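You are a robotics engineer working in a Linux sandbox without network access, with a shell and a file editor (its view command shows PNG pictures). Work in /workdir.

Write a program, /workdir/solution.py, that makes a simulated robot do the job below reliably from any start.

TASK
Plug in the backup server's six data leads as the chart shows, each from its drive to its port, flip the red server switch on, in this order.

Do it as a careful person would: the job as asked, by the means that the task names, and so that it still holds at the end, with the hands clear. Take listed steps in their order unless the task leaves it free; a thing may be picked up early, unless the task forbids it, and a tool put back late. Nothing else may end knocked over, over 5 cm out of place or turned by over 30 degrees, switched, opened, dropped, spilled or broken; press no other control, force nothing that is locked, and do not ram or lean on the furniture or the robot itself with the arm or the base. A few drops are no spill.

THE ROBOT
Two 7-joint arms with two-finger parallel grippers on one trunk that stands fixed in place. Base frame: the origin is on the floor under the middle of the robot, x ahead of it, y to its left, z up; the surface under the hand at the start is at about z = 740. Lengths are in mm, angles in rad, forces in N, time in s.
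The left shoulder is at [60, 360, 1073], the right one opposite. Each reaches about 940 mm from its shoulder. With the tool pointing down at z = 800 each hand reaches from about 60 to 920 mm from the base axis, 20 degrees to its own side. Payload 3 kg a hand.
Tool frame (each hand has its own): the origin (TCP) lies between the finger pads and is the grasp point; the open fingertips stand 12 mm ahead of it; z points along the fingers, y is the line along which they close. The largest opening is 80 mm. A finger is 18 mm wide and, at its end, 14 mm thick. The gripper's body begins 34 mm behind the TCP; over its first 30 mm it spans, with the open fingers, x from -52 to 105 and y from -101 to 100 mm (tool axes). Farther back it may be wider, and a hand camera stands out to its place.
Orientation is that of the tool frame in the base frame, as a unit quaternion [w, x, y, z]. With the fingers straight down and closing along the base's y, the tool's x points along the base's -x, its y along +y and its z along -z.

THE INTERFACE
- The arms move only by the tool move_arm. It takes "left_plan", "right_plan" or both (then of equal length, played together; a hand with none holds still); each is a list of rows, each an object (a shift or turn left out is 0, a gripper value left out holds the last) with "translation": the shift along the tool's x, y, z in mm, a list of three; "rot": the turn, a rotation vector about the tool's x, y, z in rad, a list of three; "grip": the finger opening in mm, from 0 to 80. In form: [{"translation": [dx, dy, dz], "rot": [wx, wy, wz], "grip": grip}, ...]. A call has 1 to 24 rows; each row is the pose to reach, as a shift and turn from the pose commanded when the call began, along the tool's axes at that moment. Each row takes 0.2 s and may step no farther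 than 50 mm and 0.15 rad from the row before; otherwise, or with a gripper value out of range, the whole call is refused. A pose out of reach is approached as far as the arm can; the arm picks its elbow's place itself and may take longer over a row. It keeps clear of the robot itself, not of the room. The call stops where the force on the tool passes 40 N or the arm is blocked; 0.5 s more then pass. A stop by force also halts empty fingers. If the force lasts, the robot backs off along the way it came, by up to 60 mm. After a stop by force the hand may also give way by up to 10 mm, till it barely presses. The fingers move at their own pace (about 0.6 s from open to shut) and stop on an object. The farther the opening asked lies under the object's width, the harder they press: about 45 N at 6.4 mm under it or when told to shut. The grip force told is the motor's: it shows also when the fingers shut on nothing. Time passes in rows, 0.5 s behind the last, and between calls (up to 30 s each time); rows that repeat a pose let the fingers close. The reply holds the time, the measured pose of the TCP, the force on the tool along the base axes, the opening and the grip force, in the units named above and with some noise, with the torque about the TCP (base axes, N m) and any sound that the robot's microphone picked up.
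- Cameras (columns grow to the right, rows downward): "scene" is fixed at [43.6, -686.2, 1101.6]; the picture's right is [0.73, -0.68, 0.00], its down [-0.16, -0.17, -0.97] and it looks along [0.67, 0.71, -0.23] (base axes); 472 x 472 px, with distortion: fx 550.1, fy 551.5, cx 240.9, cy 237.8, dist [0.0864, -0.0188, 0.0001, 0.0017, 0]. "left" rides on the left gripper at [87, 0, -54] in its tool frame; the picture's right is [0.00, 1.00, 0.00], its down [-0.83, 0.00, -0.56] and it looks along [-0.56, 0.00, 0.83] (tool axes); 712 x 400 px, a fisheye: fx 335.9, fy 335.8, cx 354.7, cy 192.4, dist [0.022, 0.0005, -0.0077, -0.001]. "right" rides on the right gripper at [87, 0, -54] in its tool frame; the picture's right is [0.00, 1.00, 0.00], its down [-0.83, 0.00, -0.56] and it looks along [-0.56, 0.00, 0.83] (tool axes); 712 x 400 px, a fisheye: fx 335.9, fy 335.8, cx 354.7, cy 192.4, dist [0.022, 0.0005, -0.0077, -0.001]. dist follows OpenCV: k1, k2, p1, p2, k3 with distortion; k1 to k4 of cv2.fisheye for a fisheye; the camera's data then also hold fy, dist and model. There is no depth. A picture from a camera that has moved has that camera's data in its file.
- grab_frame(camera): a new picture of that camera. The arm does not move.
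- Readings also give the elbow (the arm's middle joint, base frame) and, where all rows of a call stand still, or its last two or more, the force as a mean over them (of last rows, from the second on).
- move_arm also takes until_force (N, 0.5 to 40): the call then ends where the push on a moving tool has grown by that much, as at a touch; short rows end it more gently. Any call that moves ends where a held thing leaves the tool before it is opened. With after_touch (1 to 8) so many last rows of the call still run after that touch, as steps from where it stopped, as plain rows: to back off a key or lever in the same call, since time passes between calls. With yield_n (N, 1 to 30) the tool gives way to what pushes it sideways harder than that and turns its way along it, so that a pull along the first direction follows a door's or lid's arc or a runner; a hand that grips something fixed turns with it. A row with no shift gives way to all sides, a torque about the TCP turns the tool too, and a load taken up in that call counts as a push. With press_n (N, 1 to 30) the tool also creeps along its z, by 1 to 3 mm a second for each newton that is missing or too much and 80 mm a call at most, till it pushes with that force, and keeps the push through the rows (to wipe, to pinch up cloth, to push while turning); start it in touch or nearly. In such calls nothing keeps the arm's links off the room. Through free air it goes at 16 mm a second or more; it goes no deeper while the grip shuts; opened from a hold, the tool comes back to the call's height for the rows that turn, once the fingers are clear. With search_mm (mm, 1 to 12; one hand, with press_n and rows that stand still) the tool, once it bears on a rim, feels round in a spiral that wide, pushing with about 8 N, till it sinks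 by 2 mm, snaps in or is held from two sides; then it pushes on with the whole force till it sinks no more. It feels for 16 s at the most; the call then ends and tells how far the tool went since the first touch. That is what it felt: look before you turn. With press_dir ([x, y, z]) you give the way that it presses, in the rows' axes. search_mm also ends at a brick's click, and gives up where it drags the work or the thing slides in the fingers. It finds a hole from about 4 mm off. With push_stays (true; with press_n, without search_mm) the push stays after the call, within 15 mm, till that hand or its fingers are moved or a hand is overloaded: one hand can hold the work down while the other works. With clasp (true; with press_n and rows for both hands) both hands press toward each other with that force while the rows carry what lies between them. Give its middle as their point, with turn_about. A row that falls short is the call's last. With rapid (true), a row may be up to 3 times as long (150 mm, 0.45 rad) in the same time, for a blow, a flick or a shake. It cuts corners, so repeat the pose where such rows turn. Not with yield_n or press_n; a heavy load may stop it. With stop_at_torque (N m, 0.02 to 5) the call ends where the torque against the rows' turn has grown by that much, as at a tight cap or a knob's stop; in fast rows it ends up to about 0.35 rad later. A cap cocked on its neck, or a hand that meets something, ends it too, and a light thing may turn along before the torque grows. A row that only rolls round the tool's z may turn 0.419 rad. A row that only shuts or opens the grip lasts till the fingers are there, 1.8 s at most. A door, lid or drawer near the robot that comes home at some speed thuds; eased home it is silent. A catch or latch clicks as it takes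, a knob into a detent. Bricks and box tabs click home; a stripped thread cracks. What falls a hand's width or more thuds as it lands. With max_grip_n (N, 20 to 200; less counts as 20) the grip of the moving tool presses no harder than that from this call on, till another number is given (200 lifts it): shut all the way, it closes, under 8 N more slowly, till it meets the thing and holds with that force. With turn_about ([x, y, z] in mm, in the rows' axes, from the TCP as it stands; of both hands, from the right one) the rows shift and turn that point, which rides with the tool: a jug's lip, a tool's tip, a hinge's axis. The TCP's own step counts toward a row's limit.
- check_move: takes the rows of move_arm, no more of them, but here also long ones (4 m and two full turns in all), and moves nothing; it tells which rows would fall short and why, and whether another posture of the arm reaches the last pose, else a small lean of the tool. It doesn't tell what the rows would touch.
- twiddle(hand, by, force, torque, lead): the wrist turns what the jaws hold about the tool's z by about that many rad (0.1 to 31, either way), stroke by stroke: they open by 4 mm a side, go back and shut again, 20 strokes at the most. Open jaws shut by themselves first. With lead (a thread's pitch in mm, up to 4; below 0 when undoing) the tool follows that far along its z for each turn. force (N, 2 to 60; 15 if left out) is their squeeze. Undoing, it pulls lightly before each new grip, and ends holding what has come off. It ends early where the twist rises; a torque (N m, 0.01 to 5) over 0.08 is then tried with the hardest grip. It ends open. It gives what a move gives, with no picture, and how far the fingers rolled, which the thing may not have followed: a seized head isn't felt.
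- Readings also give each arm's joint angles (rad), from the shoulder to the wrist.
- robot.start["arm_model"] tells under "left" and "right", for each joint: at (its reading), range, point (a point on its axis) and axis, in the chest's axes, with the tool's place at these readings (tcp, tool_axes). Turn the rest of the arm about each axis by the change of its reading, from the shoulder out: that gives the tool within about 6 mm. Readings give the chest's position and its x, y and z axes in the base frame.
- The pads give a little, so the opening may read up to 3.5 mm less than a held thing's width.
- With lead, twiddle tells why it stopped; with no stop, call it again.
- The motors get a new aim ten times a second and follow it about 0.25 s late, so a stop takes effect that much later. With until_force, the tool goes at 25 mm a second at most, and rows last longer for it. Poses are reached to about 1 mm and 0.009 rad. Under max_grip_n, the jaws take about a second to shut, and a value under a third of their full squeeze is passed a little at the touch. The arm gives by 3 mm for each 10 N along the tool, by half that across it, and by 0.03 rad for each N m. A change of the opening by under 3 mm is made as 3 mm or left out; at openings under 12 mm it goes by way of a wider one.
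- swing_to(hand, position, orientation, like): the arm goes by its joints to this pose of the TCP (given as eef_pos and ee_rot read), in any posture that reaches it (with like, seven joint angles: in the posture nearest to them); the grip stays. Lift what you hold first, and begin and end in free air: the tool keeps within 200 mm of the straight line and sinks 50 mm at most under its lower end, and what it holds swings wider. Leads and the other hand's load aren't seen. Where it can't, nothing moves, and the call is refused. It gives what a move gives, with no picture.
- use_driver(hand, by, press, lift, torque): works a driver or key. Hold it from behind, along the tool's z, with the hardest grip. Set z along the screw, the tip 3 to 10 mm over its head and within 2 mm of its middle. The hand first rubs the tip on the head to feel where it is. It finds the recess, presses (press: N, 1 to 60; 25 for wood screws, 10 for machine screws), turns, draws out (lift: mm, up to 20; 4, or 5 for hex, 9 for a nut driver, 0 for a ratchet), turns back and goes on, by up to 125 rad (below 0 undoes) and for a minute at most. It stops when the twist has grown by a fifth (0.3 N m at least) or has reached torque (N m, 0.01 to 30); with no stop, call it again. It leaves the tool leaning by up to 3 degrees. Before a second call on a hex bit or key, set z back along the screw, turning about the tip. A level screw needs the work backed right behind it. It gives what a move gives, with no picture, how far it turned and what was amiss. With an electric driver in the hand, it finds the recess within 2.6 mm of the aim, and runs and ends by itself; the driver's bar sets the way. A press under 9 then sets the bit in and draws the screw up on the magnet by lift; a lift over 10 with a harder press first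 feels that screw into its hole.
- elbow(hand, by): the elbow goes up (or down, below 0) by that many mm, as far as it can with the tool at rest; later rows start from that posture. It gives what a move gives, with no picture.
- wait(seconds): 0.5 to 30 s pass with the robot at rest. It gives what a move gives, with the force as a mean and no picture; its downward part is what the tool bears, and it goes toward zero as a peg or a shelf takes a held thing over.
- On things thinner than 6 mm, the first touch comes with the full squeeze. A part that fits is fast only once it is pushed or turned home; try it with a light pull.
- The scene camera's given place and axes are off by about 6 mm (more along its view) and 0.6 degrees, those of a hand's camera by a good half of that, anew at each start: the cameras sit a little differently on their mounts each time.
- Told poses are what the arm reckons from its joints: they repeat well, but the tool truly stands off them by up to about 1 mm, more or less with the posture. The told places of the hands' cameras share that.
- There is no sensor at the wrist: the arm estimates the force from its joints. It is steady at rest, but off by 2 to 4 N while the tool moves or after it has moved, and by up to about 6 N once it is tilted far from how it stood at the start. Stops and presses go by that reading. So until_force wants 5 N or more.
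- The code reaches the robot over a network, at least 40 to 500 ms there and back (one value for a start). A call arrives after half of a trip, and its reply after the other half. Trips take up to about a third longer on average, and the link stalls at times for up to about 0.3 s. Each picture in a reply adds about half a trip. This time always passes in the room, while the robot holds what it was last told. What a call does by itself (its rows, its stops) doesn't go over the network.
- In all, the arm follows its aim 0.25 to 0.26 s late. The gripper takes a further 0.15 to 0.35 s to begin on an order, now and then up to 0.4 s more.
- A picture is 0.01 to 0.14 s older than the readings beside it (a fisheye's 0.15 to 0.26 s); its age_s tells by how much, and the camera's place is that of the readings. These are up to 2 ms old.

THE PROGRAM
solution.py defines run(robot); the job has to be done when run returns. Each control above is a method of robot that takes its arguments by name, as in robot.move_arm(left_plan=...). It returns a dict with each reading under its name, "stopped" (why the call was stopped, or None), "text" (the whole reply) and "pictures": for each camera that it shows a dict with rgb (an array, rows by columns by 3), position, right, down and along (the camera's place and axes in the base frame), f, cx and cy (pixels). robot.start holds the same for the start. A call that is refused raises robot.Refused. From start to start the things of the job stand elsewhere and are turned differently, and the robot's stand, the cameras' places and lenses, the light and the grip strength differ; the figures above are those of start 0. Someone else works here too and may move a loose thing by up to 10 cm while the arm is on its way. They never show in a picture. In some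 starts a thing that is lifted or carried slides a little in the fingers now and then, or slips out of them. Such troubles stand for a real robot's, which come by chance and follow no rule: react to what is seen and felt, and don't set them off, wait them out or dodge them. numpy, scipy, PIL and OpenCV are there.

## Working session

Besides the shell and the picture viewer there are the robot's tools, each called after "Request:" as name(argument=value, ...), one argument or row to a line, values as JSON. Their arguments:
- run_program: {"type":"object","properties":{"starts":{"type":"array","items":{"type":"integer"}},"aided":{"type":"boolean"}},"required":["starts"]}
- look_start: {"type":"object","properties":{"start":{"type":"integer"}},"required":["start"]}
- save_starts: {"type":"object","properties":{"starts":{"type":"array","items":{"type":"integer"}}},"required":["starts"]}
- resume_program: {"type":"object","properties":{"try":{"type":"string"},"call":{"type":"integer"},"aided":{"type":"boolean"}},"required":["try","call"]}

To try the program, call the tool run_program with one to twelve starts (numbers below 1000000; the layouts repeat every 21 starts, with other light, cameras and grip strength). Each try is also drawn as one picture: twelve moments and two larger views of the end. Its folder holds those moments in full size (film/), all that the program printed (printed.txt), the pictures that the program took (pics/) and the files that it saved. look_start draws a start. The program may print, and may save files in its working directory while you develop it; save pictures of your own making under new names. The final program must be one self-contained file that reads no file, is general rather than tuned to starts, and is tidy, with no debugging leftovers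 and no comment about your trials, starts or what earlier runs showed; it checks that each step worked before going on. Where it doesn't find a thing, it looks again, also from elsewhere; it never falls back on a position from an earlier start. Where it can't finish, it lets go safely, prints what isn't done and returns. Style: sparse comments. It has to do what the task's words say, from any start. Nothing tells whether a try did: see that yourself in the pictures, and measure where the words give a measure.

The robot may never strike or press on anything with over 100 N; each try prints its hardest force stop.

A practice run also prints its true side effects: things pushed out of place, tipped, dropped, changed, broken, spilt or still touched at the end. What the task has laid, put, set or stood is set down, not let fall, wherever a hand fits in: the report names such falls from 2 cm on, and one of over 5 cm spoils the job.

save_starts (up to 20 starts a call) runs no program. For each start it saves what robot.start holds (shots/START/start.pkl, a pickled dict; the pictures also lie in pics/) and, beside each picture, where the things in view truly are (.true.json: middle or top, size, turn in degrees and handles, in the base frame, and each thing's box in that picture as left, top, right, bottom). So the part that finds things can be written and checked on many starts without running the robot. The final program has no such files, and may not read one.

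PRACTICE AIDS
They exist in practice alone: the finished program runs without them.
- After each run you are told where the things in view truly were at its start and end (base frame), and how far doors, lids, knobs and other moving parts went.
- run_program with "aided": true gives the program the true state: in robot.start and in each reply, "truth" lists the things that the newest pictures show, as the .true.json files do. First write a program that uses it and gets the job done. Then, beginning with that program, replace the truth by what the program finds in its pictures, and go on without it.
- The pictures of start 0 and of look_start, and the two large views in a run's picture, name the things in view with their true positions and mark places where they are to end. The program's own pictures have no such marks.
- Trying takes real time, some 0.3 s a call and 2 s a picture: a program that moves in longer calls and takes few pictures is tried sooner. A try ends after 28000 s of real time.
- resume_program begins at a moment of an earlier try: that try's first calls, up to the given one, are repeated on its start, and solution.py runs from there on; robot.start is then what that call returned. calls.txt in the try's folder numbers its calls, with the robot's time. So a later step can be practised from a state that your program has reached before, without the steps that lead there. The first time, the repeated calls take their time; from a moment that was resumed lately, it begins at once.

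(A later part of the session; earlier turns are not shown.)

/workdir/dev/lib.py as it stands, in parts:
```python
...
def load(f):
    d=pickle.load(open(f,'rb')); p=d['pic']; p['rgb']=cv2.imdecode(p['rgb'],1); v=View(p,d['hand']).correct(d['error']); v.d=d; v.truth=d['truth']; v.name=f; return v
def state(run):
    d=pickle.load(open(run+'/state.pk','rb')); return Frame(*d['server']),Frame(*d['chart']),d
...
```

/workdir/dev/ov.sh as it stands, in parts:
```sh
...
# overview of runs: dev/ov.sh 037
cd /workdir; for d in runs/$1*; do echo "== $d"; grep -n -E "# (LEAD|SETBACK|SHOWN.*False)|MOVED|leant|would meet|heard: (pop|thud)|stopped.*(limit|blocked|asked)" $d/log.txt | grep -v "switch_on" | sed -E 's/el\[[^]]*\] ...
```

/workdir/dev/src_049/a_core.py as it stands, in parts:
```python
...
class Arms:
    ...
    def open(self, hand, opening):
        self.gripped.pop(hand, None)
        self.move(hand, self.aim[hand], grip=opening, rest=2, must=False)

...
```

View /workdir/v/a.png

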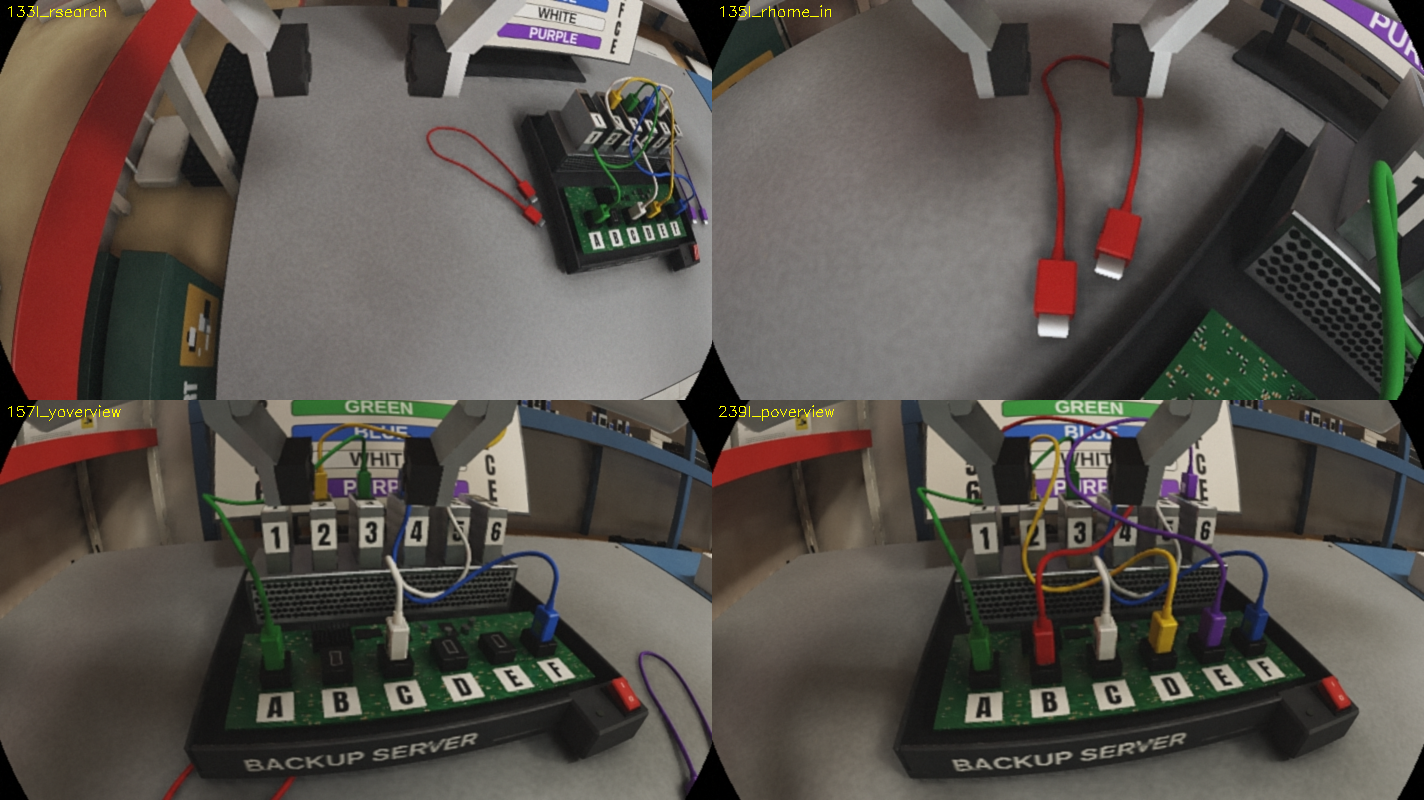

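```bash
cd /workdir; f() { sed -n "$2" runs/$1/log.txt | sed -E 's/el\[[^]]*\] q\[[^]]*\]//; s/stops so far[^|]*//; s/; the commanded pose.*//; s/\(the readings[^)]*\)//' | cut -c1-200; }; f 049_start94 '228,262p'; grep -E "press move" runs/049_start94/log.txt | grep snap | sed -E 's/el\[[^]]*\] q\[[^]]*\]//; s/stops so far[^|]*//; s/; the commanded pose.*//' | cut -c1-170; python3 - <<'E'
import glob,pickle
last={}
for f in sorted(glob.glob('/workdir/runs/049_start94/[0-9]*.pk')):
    d=pickle.load(open(f,'rb'))
    for t in d['truth']:
        if t['name'].endswith('plug') and t['centre'][0]>600 and (abs(t['centre'][2]-870)<4 or abs(t['centre'][2]-792)<4):
            k=(t['name'],t['centre'][2]>830); v=(t['centre'][2],t['tilt'])
            if not last.get(k) or last[k][-1][1:]!=v: last.setdefault(k,[]).append((f.split('/')[-1][:3],)+v)
for k,v in last.items(): print(k,v[:14])
E
```

```text
   # PRESS right {'press_n': 25} False depth 8.7
 412.3 wpress move r p[ 764 -140  873] hd95 ln50 w17.0 F[0 1 2]  the right tool went since the first touch: [0.1, -0.3, -0.6] | | stopped in row 8 (right hand): it sank and bears again, or is held fro
 413.5 wpress move r p[ 764 -140  873] hd95 ln50 w17.0 F[ 0  0 -2]  
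   # PRESS right {'press_n': 28, 'search_mm': 2.5} False depth 9.3
 415.8 wpress move r p[ 764 -142  872] hd95 ln56 w17.0 F[-12  -1  30]  
 417.0 wpress move r p[ 764 -142  872] hd94 ln55 w17.0 F[4 3 9]  
   # PRESS right {'press_n': 30} False depth 9.3
 419.4 wpress move r p[ 764 -139  873] hd95 ln46 w17.0 F[-4 -2 30]  
 420.5 wpress move r p[ 764 -139  873] hd95 ln46 w17.0 F[ 5  1 19]  
   # PRESS right {'press_n': 30} False depth 9.3
 422.9 wpress move r p[ 764 -143  872] hd94 ln61 w17.0 F[ 2  3 32]  
 424.1 wpress move r p[ 764 -143  872] hd95 ln60 w17.0 F[ 8  4 23]  
   # PRESS right {'press_n': 30} False depth 8.9
 426.2 winsert move r p[ 761 -142  888] hd94 ln50 w16.9 F[1 0 0]  
   # HELD 70 right off [ 0.2 -1.  -2.9] lean 50 w 16.9 True d[ 1.  -0.7 -5.8] yaw0 tilt0/2
 428.5 winsert move r p[ 761 -145  878] hd95 ln50 w16.9 F[-7  1 20]  
 430.8 wpress move r p[ 761 -145  878] hd94 ln50 w16.9 F[-8  0 25]  
 432.0 wpress move r p[ 761 -145  878] hd94 ln50 w16.9 F[-4  1 22]  
   # PRESS right {'press_n': 25} False depth 1.5
 438.0 wpress move r p[ 764 -140  873] hd94 ln50 w16.9 F[-3  1  3]  the right tool went since the first touch: [2.6, 4.9, -5.5] | | stopped in row 8 (right hand): it sank and bears again, or is held f
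 439.2 wpress move r p[ 764 -140  873] hd94 ln50 w16.9 F[-7  0 14]  
   # PRESS right {'press_n': 28, 'search_mm': 2.5} False depth 7.0
 441.5 wpress move r p[ 764 -142  872] hd94 ln55 w16.9 F[-12  -1  30]  
 442.7 wpress move r p[ 764 -142  872] hd94 ln55 w16.9 F[-5  1 20]  
   # PRESS right {'press_n': 30} False depth 7.1
 445.1 wpress move r p[ 764 -139  873] hd94 ln45 w16.9 F[-9 -1 30]  
 446.2 wpress move r p[ 764 -139  873] hd94 ln45 w16.9 F[-7 -1 26]  
   # PRESS right {'press_n': 30} False depth 7.2
 448.6 wpress move r p[ 764 -143  872] hd94 ln60 w16.9 F[-4  5 31]  
 449.8 wpress move r p[ 764 -142  872] hd94 ln60 w16.9 F[-10   1  31]  
   # PRESS right {'press_n': 30} False depth 7.1
 451.9 winsert move r p[ 764 -141  885] hd94 ln49 w16.9 F[0 0 0]  
   # HELD 71 right off [ 0.4 -1.2 -2.9] lean 50 w 16.9 True d[ 0.6 -0.3 -5.4] yaw-0 tilt1/3
 454.1 winsert move r p[ 764 -140  874] hd94 ln50 w16.9 F[-8 -4 16]  
 456.5 wpress move r p[ 764 -140  873] hd94 ln50 w16.9 F[-10  -4  26]  
 192.1 bpress move r p[ 760 -101  873] hd94 ln49 w17.0 F[0 1 1]  the right tool went since the first touch: [-1.1, 1.9, -7.9] | heard: snap | | stopped in row 8 (right ha
 221.2 bpress move l p[ 626 -186  795] hd4 ln47 w12.0 F[-1 10 26]  heard: snap | 
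 614.2 wpress move r p[ 763 -142  873] hd95 ln45 w16.3 F[-4  0 30]  heard: snap | 
 649.6 wpress move l p[619 -66 796] hd4 ln47 w12.0 F[-2  0  2]  the left tool went since the first touch: [2.7, -0.9, -9.0] | heard: snap | | stopped in row 8 (left hand)
 852.2 gpress move l p[757 -52 874] hd-86 ln50 w17.0 F[-2  2  1]  the left tool went since the first touch: [-1.5, -2.5, -9.1] | heard: snap | | stopped in row 8 (left ha
 880.8 gpress move r p[607  13 795] hd4 ln48 w11.9 F[-4 -1 24]  heard: snap | 
1018.3 ypress move l p[754 -11 875] hd-86 ln50 w16.9 F[-2  4 -1]  the left tool went since the first touch: [-1.1, -1.7, -9.1] | heard: snap | | stopped in row 8 (left ha
1407.9 ypress move l p[755 -15 874] hd-86 ln50 w17.0 F[-6  5  4]  the left tool went since the first touch: [-0.6, -3.2, -9.2] | heard: snap | | stopped in row 8 (left ha
1448.7 ypress move r p[ 614 -106  795] hd3 ln48 w11.9 F[2 2 0]  the right tool went since the first touch: [-2.4, 0.0, -7.7] | heard: snap | | stopped in row 8 (right han
1733.1 rpress move l p[750  26 876] hd-85 ln46 w16.4 F[-17   9  32]  heard: snap | 
1763.0 rpress move r p[611 -28 795] hd5 ln46 w12.0 F[-2 -1 25]  heard: snap | 
1929.0 ppress move r p[ 766 -182  873] hd95 ln50 w16.4 F[-4 -1  4]  the right tool went since the first touch: [-0.7, 3.9, -7.8] | heard: snap | | stopped in row 8 (right
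1964.1 ppress move l p[ 623 -148  796] hd5 ln47 w12.0 F[-2  2  2]  the left tool went since the first touch: [3.4, 3.1, -9.2] | heard: snap | | stopped in row 8 (left han
('blue plug', True) [('040', 871.0, 3), ('069', 871.0, 2), ('072', 871.0, 3), ('091', 871.0, 4), ('149', 871.0, 5)]
('blue plug', False) [('042', 792.0, 0), ('208', 792.0, 1)]
('white plug', True) [('091', 871.0, 3)]
('white plug', False) [('093', 792.0, 0), ('154', 791.0, 0)]
('green plug', True) [('126', 870.0, 0), ('149', 870.0, 1)]
('green plug', False) [('128', 792.0, 0), ('156', 792.0, 1)]
('yellow plug', True) [('149', 870.0, 1), ('182', 870.0, 0), ('183', 870.0, 1)]
('yellow plug', False) [('184', 793.0, 2), ('187', 793.0, 3), ('210', 793.0, 4)]
('red plug', True) [('210', 872.0, 5), ('212', 872.0, 6), ('238', 872.0, 7)]
('red plug', False) [('212', 793.0, 0)]
```

```bash
cd /workdir; cat src/b_server.py | sed -n 1,175p
```

```text
# The server's own axes: from the middle of the port row back to the drives, to the left, and up.
ROW = 100.0 - 40.0 * np.arange(6)
PORTS = [np.array([0.0, v, 779.7]) for v in ROW]
DRIVES = [np.array([137.9, v, 858.0]) for v in ROW]
ROCKER = np.array([-73.5, -124.8, 783.4])
LAMP = np.array([-83.1, -97.4, 774.0])
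WALL = np.array([-43.0, 147.5, 769.0])
PORT_LABELS = [(np.array([-29.0, v, 767.7]), 12.3 * X, 11.3 * Y) for v in ROW]
TOP_LABELS = [(np.array([107.4, v, 856.7]), 13.1 * X, 10.8 * Y) for v in ROW]
FRONT_LABELS = [(np.array([94.5, v, 834.4]), 13.3 * Z, 10.4 * Y) for v in ROW]
RIMS = [(slot, 6.9 * X, 3.1 * Y) for slot in PORTS + DRIVES]
SERVER_BOXES = [((-60, -150, 740), (178, 150, 770)), ((-98, -146, 740), (-52, -84, 786)),
                ((-14, -112, 740), (14, 112, 781)), ((80, -122, 740), (176, 122, 822)),
                ((93, -111, 740), (165, 111, 858))]
CHART_LEAN = 22 * DEG
CHART_ROWS = 37.0 * np.arange(5, -1, -1)


def outlines(rectangles, count=4):
    """Points along the rectangles' sides, each with the way inward, the way along and the face's normal."""
    rows = []
    for middle, a, b in rectangles:
        for side, along in ((a, b), (-a, b), (b, a), (-b, a)):
            rows += [(middle + side + s * along, unit(-side), unit(along), unit(np.cross(a, b)))
                     for s in np.linspace(-0.7, 0.7, count)]
    return np.array(rows).transpose(1, 0, 2)


def whiteness(view):
    return cv2.GaussianBlur(np.sqrt(view.rgb.min(2).astype(np.float32)), (0, 0), 0.6)


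def find_edges(view, image, frame, model, reach, ridge=False):
    """Where a model's outlines truly run in the picture: points, pixels and the normals there."""
    points, (inward, along, face) = frame(model[0]), model[1:] @ frame.R.T
    uv = view.project(points)
    tangent = unit(view.project(points + 0.5 * along) - uv)
    normal = tangent[:, ::-1] * [-1, 1]
    normal *= np.sign(((view.project(points + 0.5 * inward) - uv) * normal).sum(1, keepdims=True))
    steps = np.arange(-reach - 1.5, reach + 1.51, 0.25)
    line = uv[:, None] + steps[:, None] * normal[:, None]
    cut = np.mean([sample(image, line + k * tangent[:, None]) for k in (-1, 0, 1)], 0)
    answer = 1.5 * (2 * cut[:, 6:-6] - cut[:, 12:] - cut[:, :-12]) if ridge else cut[:, 10:-2] - cut[:, 2:-10]
    best = answer.argmax(1)
    good = (answer.max(1) > 1.5) & (best > 0) & (best < answer.shape[1] - 1) & view.inside(uv, reach + 3)
    good &= (unit(view.pos - points) * face).sum(1) > 0.3
    return points[good], (uv + steps[6:-6][best][:, None] * normal)[good], normal[good]


def edge_terms(view, frame, points, uv, normal):
    """The edges' misfits, with their slopes for a nudge of the frame and of the camera."""
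    misfit = ((view.project(points) - uv) * normal).sum(1)
    g = np.einsum("nij,nj->ni", view.slope(points), normal)
    by_frame = np.c_[g, np.cross(points - frame.origin, g)]
    by_camera = -np.c_[g @ view.R, np.cross(points - view.pos, g) @ view.R]
    return misfit, by_frame, by_camera


LABEL_EDGES = outlines(PORT_LABELS + TOP_LABELS + FRONT_LABELS)
RIM_EDGES = outlines(RIMS)


def server_terms(view, image, server, reach):
    found = [find_edges(view, image, server, LABEL_EDGES, reach)]
    if reach < 4:
        found.append(find_edges(view, image, server, RIM_EDGES, reach, ridge=True))
    return edge_terms(view, server, *map(np.concatenate, zip(*found)))


def spot_server(views):
    """The server's rough place, by its green board and row of white labels."""
    corner, size, pitch = np.array([1000.0, 560.0, 768.0]), (374, 280), 3.0
    cols, rows = np.meshgrid(np.arange(-60, 61), np.arange(-45, 46))
    best = 0.0, None
    for view in views:
        rgb = view.rgb.astype(np.float32)
        green = np.clip(((rgb[..., 1] - rgb[..., [0, 2]].max(2)) / (rgb[..., 1] + 10) - 0.08) * 8, 0, 1)
        maps = [view.flat(corner, -pitch * Y, -pitch * X, size, m) for m in (green, whiteness(view) / 16)]
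        for yaw in np.arange(-30, 31, 3) * DEG:
            u, v, _ = np.moveaxis(np.stack([-pitch * rows, -pitch * cols, 0 * rows], -1) @ turn(Z * yaw), -1, 0)
            board = (abs(u - 4) < 50) & (abs(v) < 130)
            ring = (abs(u - 4) < 66) & (abs(v) < 146) & ~board
            strip = (abs(u + 29) < 12) & (abs(v) < 130)
            label = strip & (abs(wrap(v - 20, 40)) < 11)
            board &= ~label
            scores = [cv2.filter2D(m, -1, (a / a.sum() - b / b.sum()).astype(np.float32))
                      for m, a, b in ((maps[0], board, ring | label), (maps[1], label, strip & ~label))]
            score = np.minimum(scores[0], 0.5) * np.maximum(scores[1], 0) * (scores[0] > 0)
            row, col = np.unravel_index(score.argmax(), score.shape)
            if score[row, col] > best[0]:
                best = score[row, col], Frame((corner - pitch * (row * X + col * Y)) * [1, 1, 0], turn(Z * yaw))
    return best[1] if best[0] > 0.03 else None


def align_server(views, server, span=15):
    """Shift and turn the server's frame till its labels lie on those in the pictures."""
    points, inward = LABEL_EDGES[:2]
    grid = np.arange(-span, span + 1, 2.5)
    shifts = np.array([[a, b, 0] for a in grid for b in grid])
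    images = [whiteness(view) for view in views]
    best = -np.inf, server
    for spin in np.arange(-4.5, 5, 1.5) * DEG:
        frame = server.nudged(0, Z * spin)
        score = sum(sign * sample(image, view.project(frame(points + sign * 2.5 * inward)[::2] + shifts[:, None])).sum(1)
                    for view, image in zip(views, images) for sign in (1, -1))
        if score.max() > best[0]:
            best = score.max(), frame.nudged(shifts[score.argmax()], 0 * Z)
    return best[1]


def calibrate(views, server):
    """Fit the server's place and how both cameras sit on their hands; also tells the share of edges that fit."""
    images = [whiteness(view) for view in views]
    spread = np.r_[30, 30, 2, 1e-4, 1e-4, 0.1, [2.5, 2.5, 4.5, 0.006, 0.006, 0.006] * 2,
                   [0.5, 0.5, 0.5, 0.002, 0.002, 0.002] * len(views)]
    x = np.zeros(len(spread))
    for reach in (12, 9, 7, 5, 3.5, 3, 2.5, 2, 2):
        frame = server.nudged(x[:3], x[3:6])
        slopes, misfits = [], []
        for i, (view, image) in enumerate(zip(views, images)):
            mount, own = 6 + 6 * HANDS.index(view.hand) + np.arange(6), 18 + 6 * i + np.arange(6)
            misfit, by_frame, by_camera = server_terms(view.correct(x[mount] + x[own]), image, frame, reach)
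            J = np.zeros((len(misfit), len(x)))
            J[:, :6], J[:, mount], J[:, own] = by_frame, by_camera, by_camera
            slopes.append(J)
            misfits.append(misfit)
        x = x + solve(np.vstack(slopes), np.concatenate(misfits), x, spread, reach / 4)
    share = min((abs(m) < 1).sum() for m in misfits) / LABEL_EDGES.shape[1]
    return server.nudged(x[:3], x[3:6]), {"left": x[6:12], "right": x[12:18]}, share


def solve(J, misfit, x, spread, tolerance):
    """The change of x that best removes the misfits, with outliers played down and x kept near zero."""
    J, change = J * spread, np.zeros(len(x))
    for scale in (3 * tolerance, 1.5 * tolerance, tolerance):
        weight = 1 / (1 + ((misfit + J @ change) / scale) ** 2)
        change = -np.linalg.solve(J.T @ (J * weight[:, None]) + np.eye(len(x)), J.T @ (weight * misfit) + x / spread)
    return change * spread


def refit_server(views, server, free=1.5):
    """The server as these pictures show it, and how many of its edges fit."""
    images, x = [whiteness(view) for view in views], np.zeros(6)
    spread = np.array([free, free, 1.0, 1e-6, 1e-6, free / 300])
    for reach in (7, 5, 3, 2.5, 2):
        terms = [server_terms(view, image, server.nudged(x[:3], x[3:]), reach)[:2] for view, image in zip(views, images)]
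        misfit, J = map(np.concatenate, zip(*terms))
        x = x + solve(J, misfit, x, spread, reach / 4)
    return server.nudged(x[:3], x[3:]), int((abs(misfit) < 1).sum())


def chart_frame(x, y, yaw):
    """The chart's axes: into the board, to the left and up along it, from the middle of its last row."""
    return Frame([x, y, TABLE + 111], turn(Z * yaw) @ turn(Y * CHART_LEAN))


BAR_EDGES = outlines([(row * Z, 12.5 * Z, 113.3 * Y) for row in CHART_ROWS], 8) * np.array([1, -1, 1, 1])[:, None, None]


def find_chart(view, server):
    """The chart's frame by its six bars, or None."""
    image = whiteness(view)
    rgb = cv2.GaussianBlur(view.rgb, (0, 0), 1.2).astype(np.float32)
    tint = (rgb.max(2) - rgb.min(2)) / (rgb.max(2) + 20)
    bars = np.array([[0, v, row] for row in CHART_ROWS for v in (-100, -70, 70, 100)])
    gaps = np.array([[0, v, row + up] for row in CHART_ROWS for v, up in ((-85, 18.5), (85, -18.5), (-124, 0), (124, 0))])
    places = server(np.array([[u, v, 0] for u in range(180, 460, 6) for v in range(-360, 361, 8)]))
    best = -np.inf, None
    for yaw in np.arange(-20, 21, 5) * DEG:
        frame = chart_frame(0, 0, yaw)
        on, off = (view.project(frame(p) + places[:, None]) for p in (bars, gaps))
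        score = (sample(tint, on) - sample(tint, off) + sample(image, off) / 32).mean(1)
        if score.max() > best[0]:
            best = score.max(), frame.nudged(places[score.argmax()], 0 * Z)
    x, spread = np.zeros(6), np.array([20, 20, 2, 1e-3, 0.01, 0.1])
```

```bash
cd /workdir; cat > dev/cal.py <<'E'
import glob,pickle,re,sys,numpy as np
np.set_printoptions(precision=1,suppress=True,linewidth=200,sign=' ',floatmode='fixed')
for r in sorted(sum([glob.glob('/workdir/runs/'+a+'*') for a in sys.argv[1:]],[])):
    try: d=pickle.load(open(r+'/state.pk','rb'))
    except Exception: continue
    L=open(r+'/log.txt').read(); dz={}
    for h in ('left','right'):
        v=[[float(x) for x in m.split()] for m in re.findall(r'HELD \d+ '+h+r' off .*? True d\[(.*?)\]',L)]; dz[h]=np.median(v,0)[2] if v else np.nan
    w=np.median([float(x) for x in re.findall(r'HELD.* w (1[5-7]\.\d)',L)])
    n=len(re.findall('# PRESS',L))
    print(r.split('/')[-1].ljust(13),'z %4.1f'%d['server'][0][2],'dz',np.array([dz['left'],dz['right']]),'w %.1f'%w,'presses %2d'%n,*[np.r_[d['error'][h][:3],d['error'][h][3:]*57.3] for h in ('left','right')])
E
python3 dev/cal.py 043 047 048 049
```

```text
043_start24   z -0.4 dz [-1.1 -1.7] w 16.2 presses 20 [-0.0  2.5 -3.6  0.0 -0.1 -0.2] [ 2.9 -0.7 -5.9 -0.0 -0.3 -0.1]
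043_start25   z  0.7 dz [-0.1 -0.1] w 16.2 presses 16 [-1.0 -2.7  4.3 -0.5 -0.2 -0.1] [-3.2  1.0  4.8  0.2 -0.2  0.3]
043_start27   z -0.1 dz [-0.6 -0.9] w 16.1 presses 17 [-2.6 -3.0 -2.4 -0.3 -0.1 -0.2] [-4.3 -1.1  0.4 -0.3 -0.1  0.1]
043_start42   z -0.2 dz [ nan  nan] w nan presses  0 [ 1.1 -0.9 -2.5 -0.0 -0.0 -0.1] [ 1.9 -0.3 -6.9 -0.6  0.1  0.3]
043_start47   z  0.2 dz [-0.3 -0.8] w 16.2 presses 17 [-0.1 -1.0 -3.6 -0.1 -0.0 -0.2] [ 1.1 -0.3 -6.5 -0.1  0.3  0.2]
043_start56   z  0.0 dz [-0.3 -0.9] w 16.3 presses 32 [-1.9  1.9  2.1 -0.4 -0.0  0.0] [ 1.1 -1.1 -3.1 -0.0  0.2  0.4]
043_start57   z -0.0 dz [-0.4 -0.9] w 16.0 presses 12 [-0.2 -3.6  0.5 -0.2 -0.1 -0.4] [-0.3  0.1  2.7  0.0  0.2  0.4]
043_start76   z -0.8 dz [-1.5 -1.9] w 16.2 presses 16 [ 1.5 -1.6 -6.9 -0.3  0.0 -0.0] [-1.8  2.1  8.4 -0.1 -0.1 -0.1]
047_start44   z  0.7 dz [ 0.4 -0.2] w 16.2 presses 15 [ 2.7 -1.9 -2.5  0.2  0.2  0.2] [-1.7 -0.3  6.4  0.0 -0.1 -0.2]
047_start46   z  0.5 dz [ 0.0 -0.3] w 16.1 presses 17 [ 1.1 -0.8 -3.9 -0.3  0.1  0.3] [ 0.1 -2.0  1.8 -0.1  0.1 -0.5]
047_start63   z  0.5 dz [-0.6 -0.9] w 16.2 presses 13 [ 1.1  0.1  0.2  0.0  0.2 -0.2] [ 4.0 -1.5  6.5  0.1 -0.3  0.2]
047_start73   z -0.9 dz [-1.9 -1.5] w 16.1 presses 17 [-1.1  2.6 -2.0 -0.3  0.2  0.1] [ 0.8  1.5  5.6 -0.1 -0.0 -0.1]
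047_start77   z -0.2 dz [-1.9 -0.8] w 16.2 presses 25 [ 1.7 -1.5 -1.6 -0.6 -0.1 -0.2] [-1.5  1.0  0.5 -0.4 -0.5  0.0]
047_start78   z  0.3 dz [-0.1 -0.8] w 16.2 presses 13 [ 1.5 -0.6 -2.2 -0.2  0.4 -0.2] [ 1.6  0.2  3.6 -0.3  0.2 -0.0]
047_start80   z -0.9 dz [-1.9 -2.0] w 16.2 presses 23 [ 2.5  0.4 -6.0 -0.2 -0.5 -0.3] [ 0.9 -0.1 -5.6 -0.2  0.0 -0.2]
047_start97   z  0.1 dz [-0.7 -0.4] w 16.2 presses 14 [-0.3 -5.1  5.1  0.3  0.4 -0.1] [ 2.4  2.0 -3.4 -0.5  0.1  0.3]
048_start43   z -0.3 dz [-0.5 -1.6] w 16.2 presses 21 [-2.3 -0.1  1.8 -0.3 -0.3 -0.3] [ 0.1  1.3  1.2 -0.2 -0.0 -0.2]
048_start45   z  0.4 dz [ 0.0 -1.2] w 16.2 presses 18 [ 0.5 -2.8 -2.4 -0.4 -0.0  0.2] [-0.5  1.5 -3.5 -0.2  0.1  0.1]
048_start48   z -0.1 dz [-0.5 -1.4] w 16.3 presses 22 [-0.4  1.6 -2.7  0.1 -0.1  0.0] [ 3.6  0.3  4.3 -0.1  0.1  0.1]
048_start49   z -0.2 dz [-1.2 -0.9] w 16.2 presses 18 [ 0.1  0.1 -2.5  0.0 -0.0  0.1] [-0.9 -0.8 -0.1  0.1  0.1 -0.2]
048_start50   z -0.1 dz [-0.8 -0.9] w 16.2 presses 18 [ 0.1 -0.7  0.8 -0.0  0.6  0.0] [ 1.8 -0.6 -4.1 -0.2 -0.0  0.0]
048_start51   z  1.0 dz [ 0.6 -0.2] w 16.1 presses 18 [ 2.3 -3.0 -1.9 -0.6  0.1 -0.1] [ 0.5  1.4  1.2 -0.1  0.1  0.2]
048_start53   z -0.4 dz [-1.2 -1.8] w 16.2 presses 16 [ 0.2  1.6  5.4 -0.2  0.2 -0.2] [-4.4 -0.8 -1.8 -0.1  0.1  0.2]
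048_start54   z  0.1 dz [-0.7 -0.5] w 16.1 presses 17 [-2.0 -1.0 -1.4 -0.6 -0.2 -0.0] [-2.0 -0.2 -4.0 -0.0  0.2 -0.0]
048_start58   z  0.2 dz [-0.1 -1.2] w 16.1 presses 14 [ 1.7  0.7  1.7  0.1  0.3  0.1] [ 3.5 -4.5  0.8 -0.5  0.2  0.3]
048_start60   z -0.5 dz [-1.3 -1.4] w 16.3 presses 17 [ 0.3 -5.1  1.7  0.1  0.1  0.0] [ 0.1  2.2 -6.5 -0.0 -0.0 -0.0]
048_start61   z -0.1 dz [-0.5 -1.4] w 16.1 presses 16 [ 2.3 -0.7  0.6  0.0  0.2  0.1] [-0.9  2.0 -7.2 -0.1 -0.4  0.1]
048_start68   z -0.1 dz [-0.5 -1.0] w 16.4 presses 18 [ 2.8 -0.7  1.4 -0.4  0.1 -0.1] [ 2.3  2.8  2.7 -0.3 -0.1 -0.1]
049_start100  z  0.2 dz [-0.3 -0.8] w 16.2 presses 20 [-0.6 -1.2  3.7 -0.2  0.1  0.1] [-1.1 -0.9  2.7  0.1 -0.0 -0.2]
049_start101  z  0.4 dz [-0.8 -0.6] w 16.2 presses 18 [-0.4 -3.6 -1.7 -0.0 -0.1  0.4] [-3.2  0.5 -2.7 -0.5 -0.2 -0.1]
049_start118  z  0.5 dz [-0.6 -0.7] w 16.2 presses 22 [-2.4 -1.7  8.8  0.1 -0.1  0.4] [-0.5  2.2 -0.4  0.1  0.2 -0.3]
049_start122  z  0.2 dz [-0.2 -1.1] w 16.0 presses 15 [ 1.2 -2.1  7.3 -0.3  0.3 -0.0] [-2.8 -0.9  4.5 -0.3 -0.1 -0.4]
049_start65   z  0.4 dz [-0.6 -0.6] w 16.1 presses 17 [-1.5 -4.2 -1.1  0.2  0.0  0.1] [ 1.8 -1.4 -3.1 -0.2  0.1  0.1]
049_start67   z  0.3 dz [ 0.1 -1.1] w 16.3 presses 16 [ 2.4 -4.7 -3.4  0.3 -0.1 -0.1] [ 2.3 -1.1  5.1 -0.3  0.2 -0.2]
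049_start69   z  0.2 dz [-0.6 -0.6] w 16.2 presses 14 [-1.8 -1.0  1.1 -0.3  0.2 -0.0] [ 0.6  0.6 -3.3  0.0  0.1  0.2]
049_start79   z  0.2 dz [-0.2 -1.1] w 16.1 presses 16 [ 0.6 -4.4  3.7 -0.2  0.1  0.1] [ 0.5  0.2 -3.1 -0.2  0.1 -0.0]
049_start81   z  0.6 dz [ 0.1 -0.9] w 16.1 presses 18 [-2.0 -5.5 -0.8 -0.0 -0.2  0.2] [ 2.1 -1.0 -3.3 -0.1 -0.1 -0.1]
049_start84   z  0.6 dz [ 0.0 -0.6] w 16.3 presses 21 [ 0.7  2.5  0.5 -0.2 -0.0  0.1] [-1.0 -4.5 -1.3 -0.3  0.0  0.0]
049_start94   z -3.8 dz [-3.0 -6.0] w 16.9 presses 89 [ 0.5 -5.5 -2.3  0.4  0.1  0.0] [-3.0  0.7  3.7 -0.3  0.5 -0.1]
049_start99   z  0.5 dz [-0.3 -0.3] w 16.2 presses 14 [ 0.4 -1.2  3.1 -0.2  0.2 -0.3] [-2.0 -1.0  6.4 -0.1 -0.3  0.1]
numpy/_core/fromnumeric.py:3860: RuntimeWarning: Mean of empty slice.
  return _methods._mean(a, axis=axis, dtype=dtype,
numpy/_core/_methods.py:144: RuntimeWarning: invalid value encountered in scalar divide
  ret = ret.dtype.type(ret / rcount)
```

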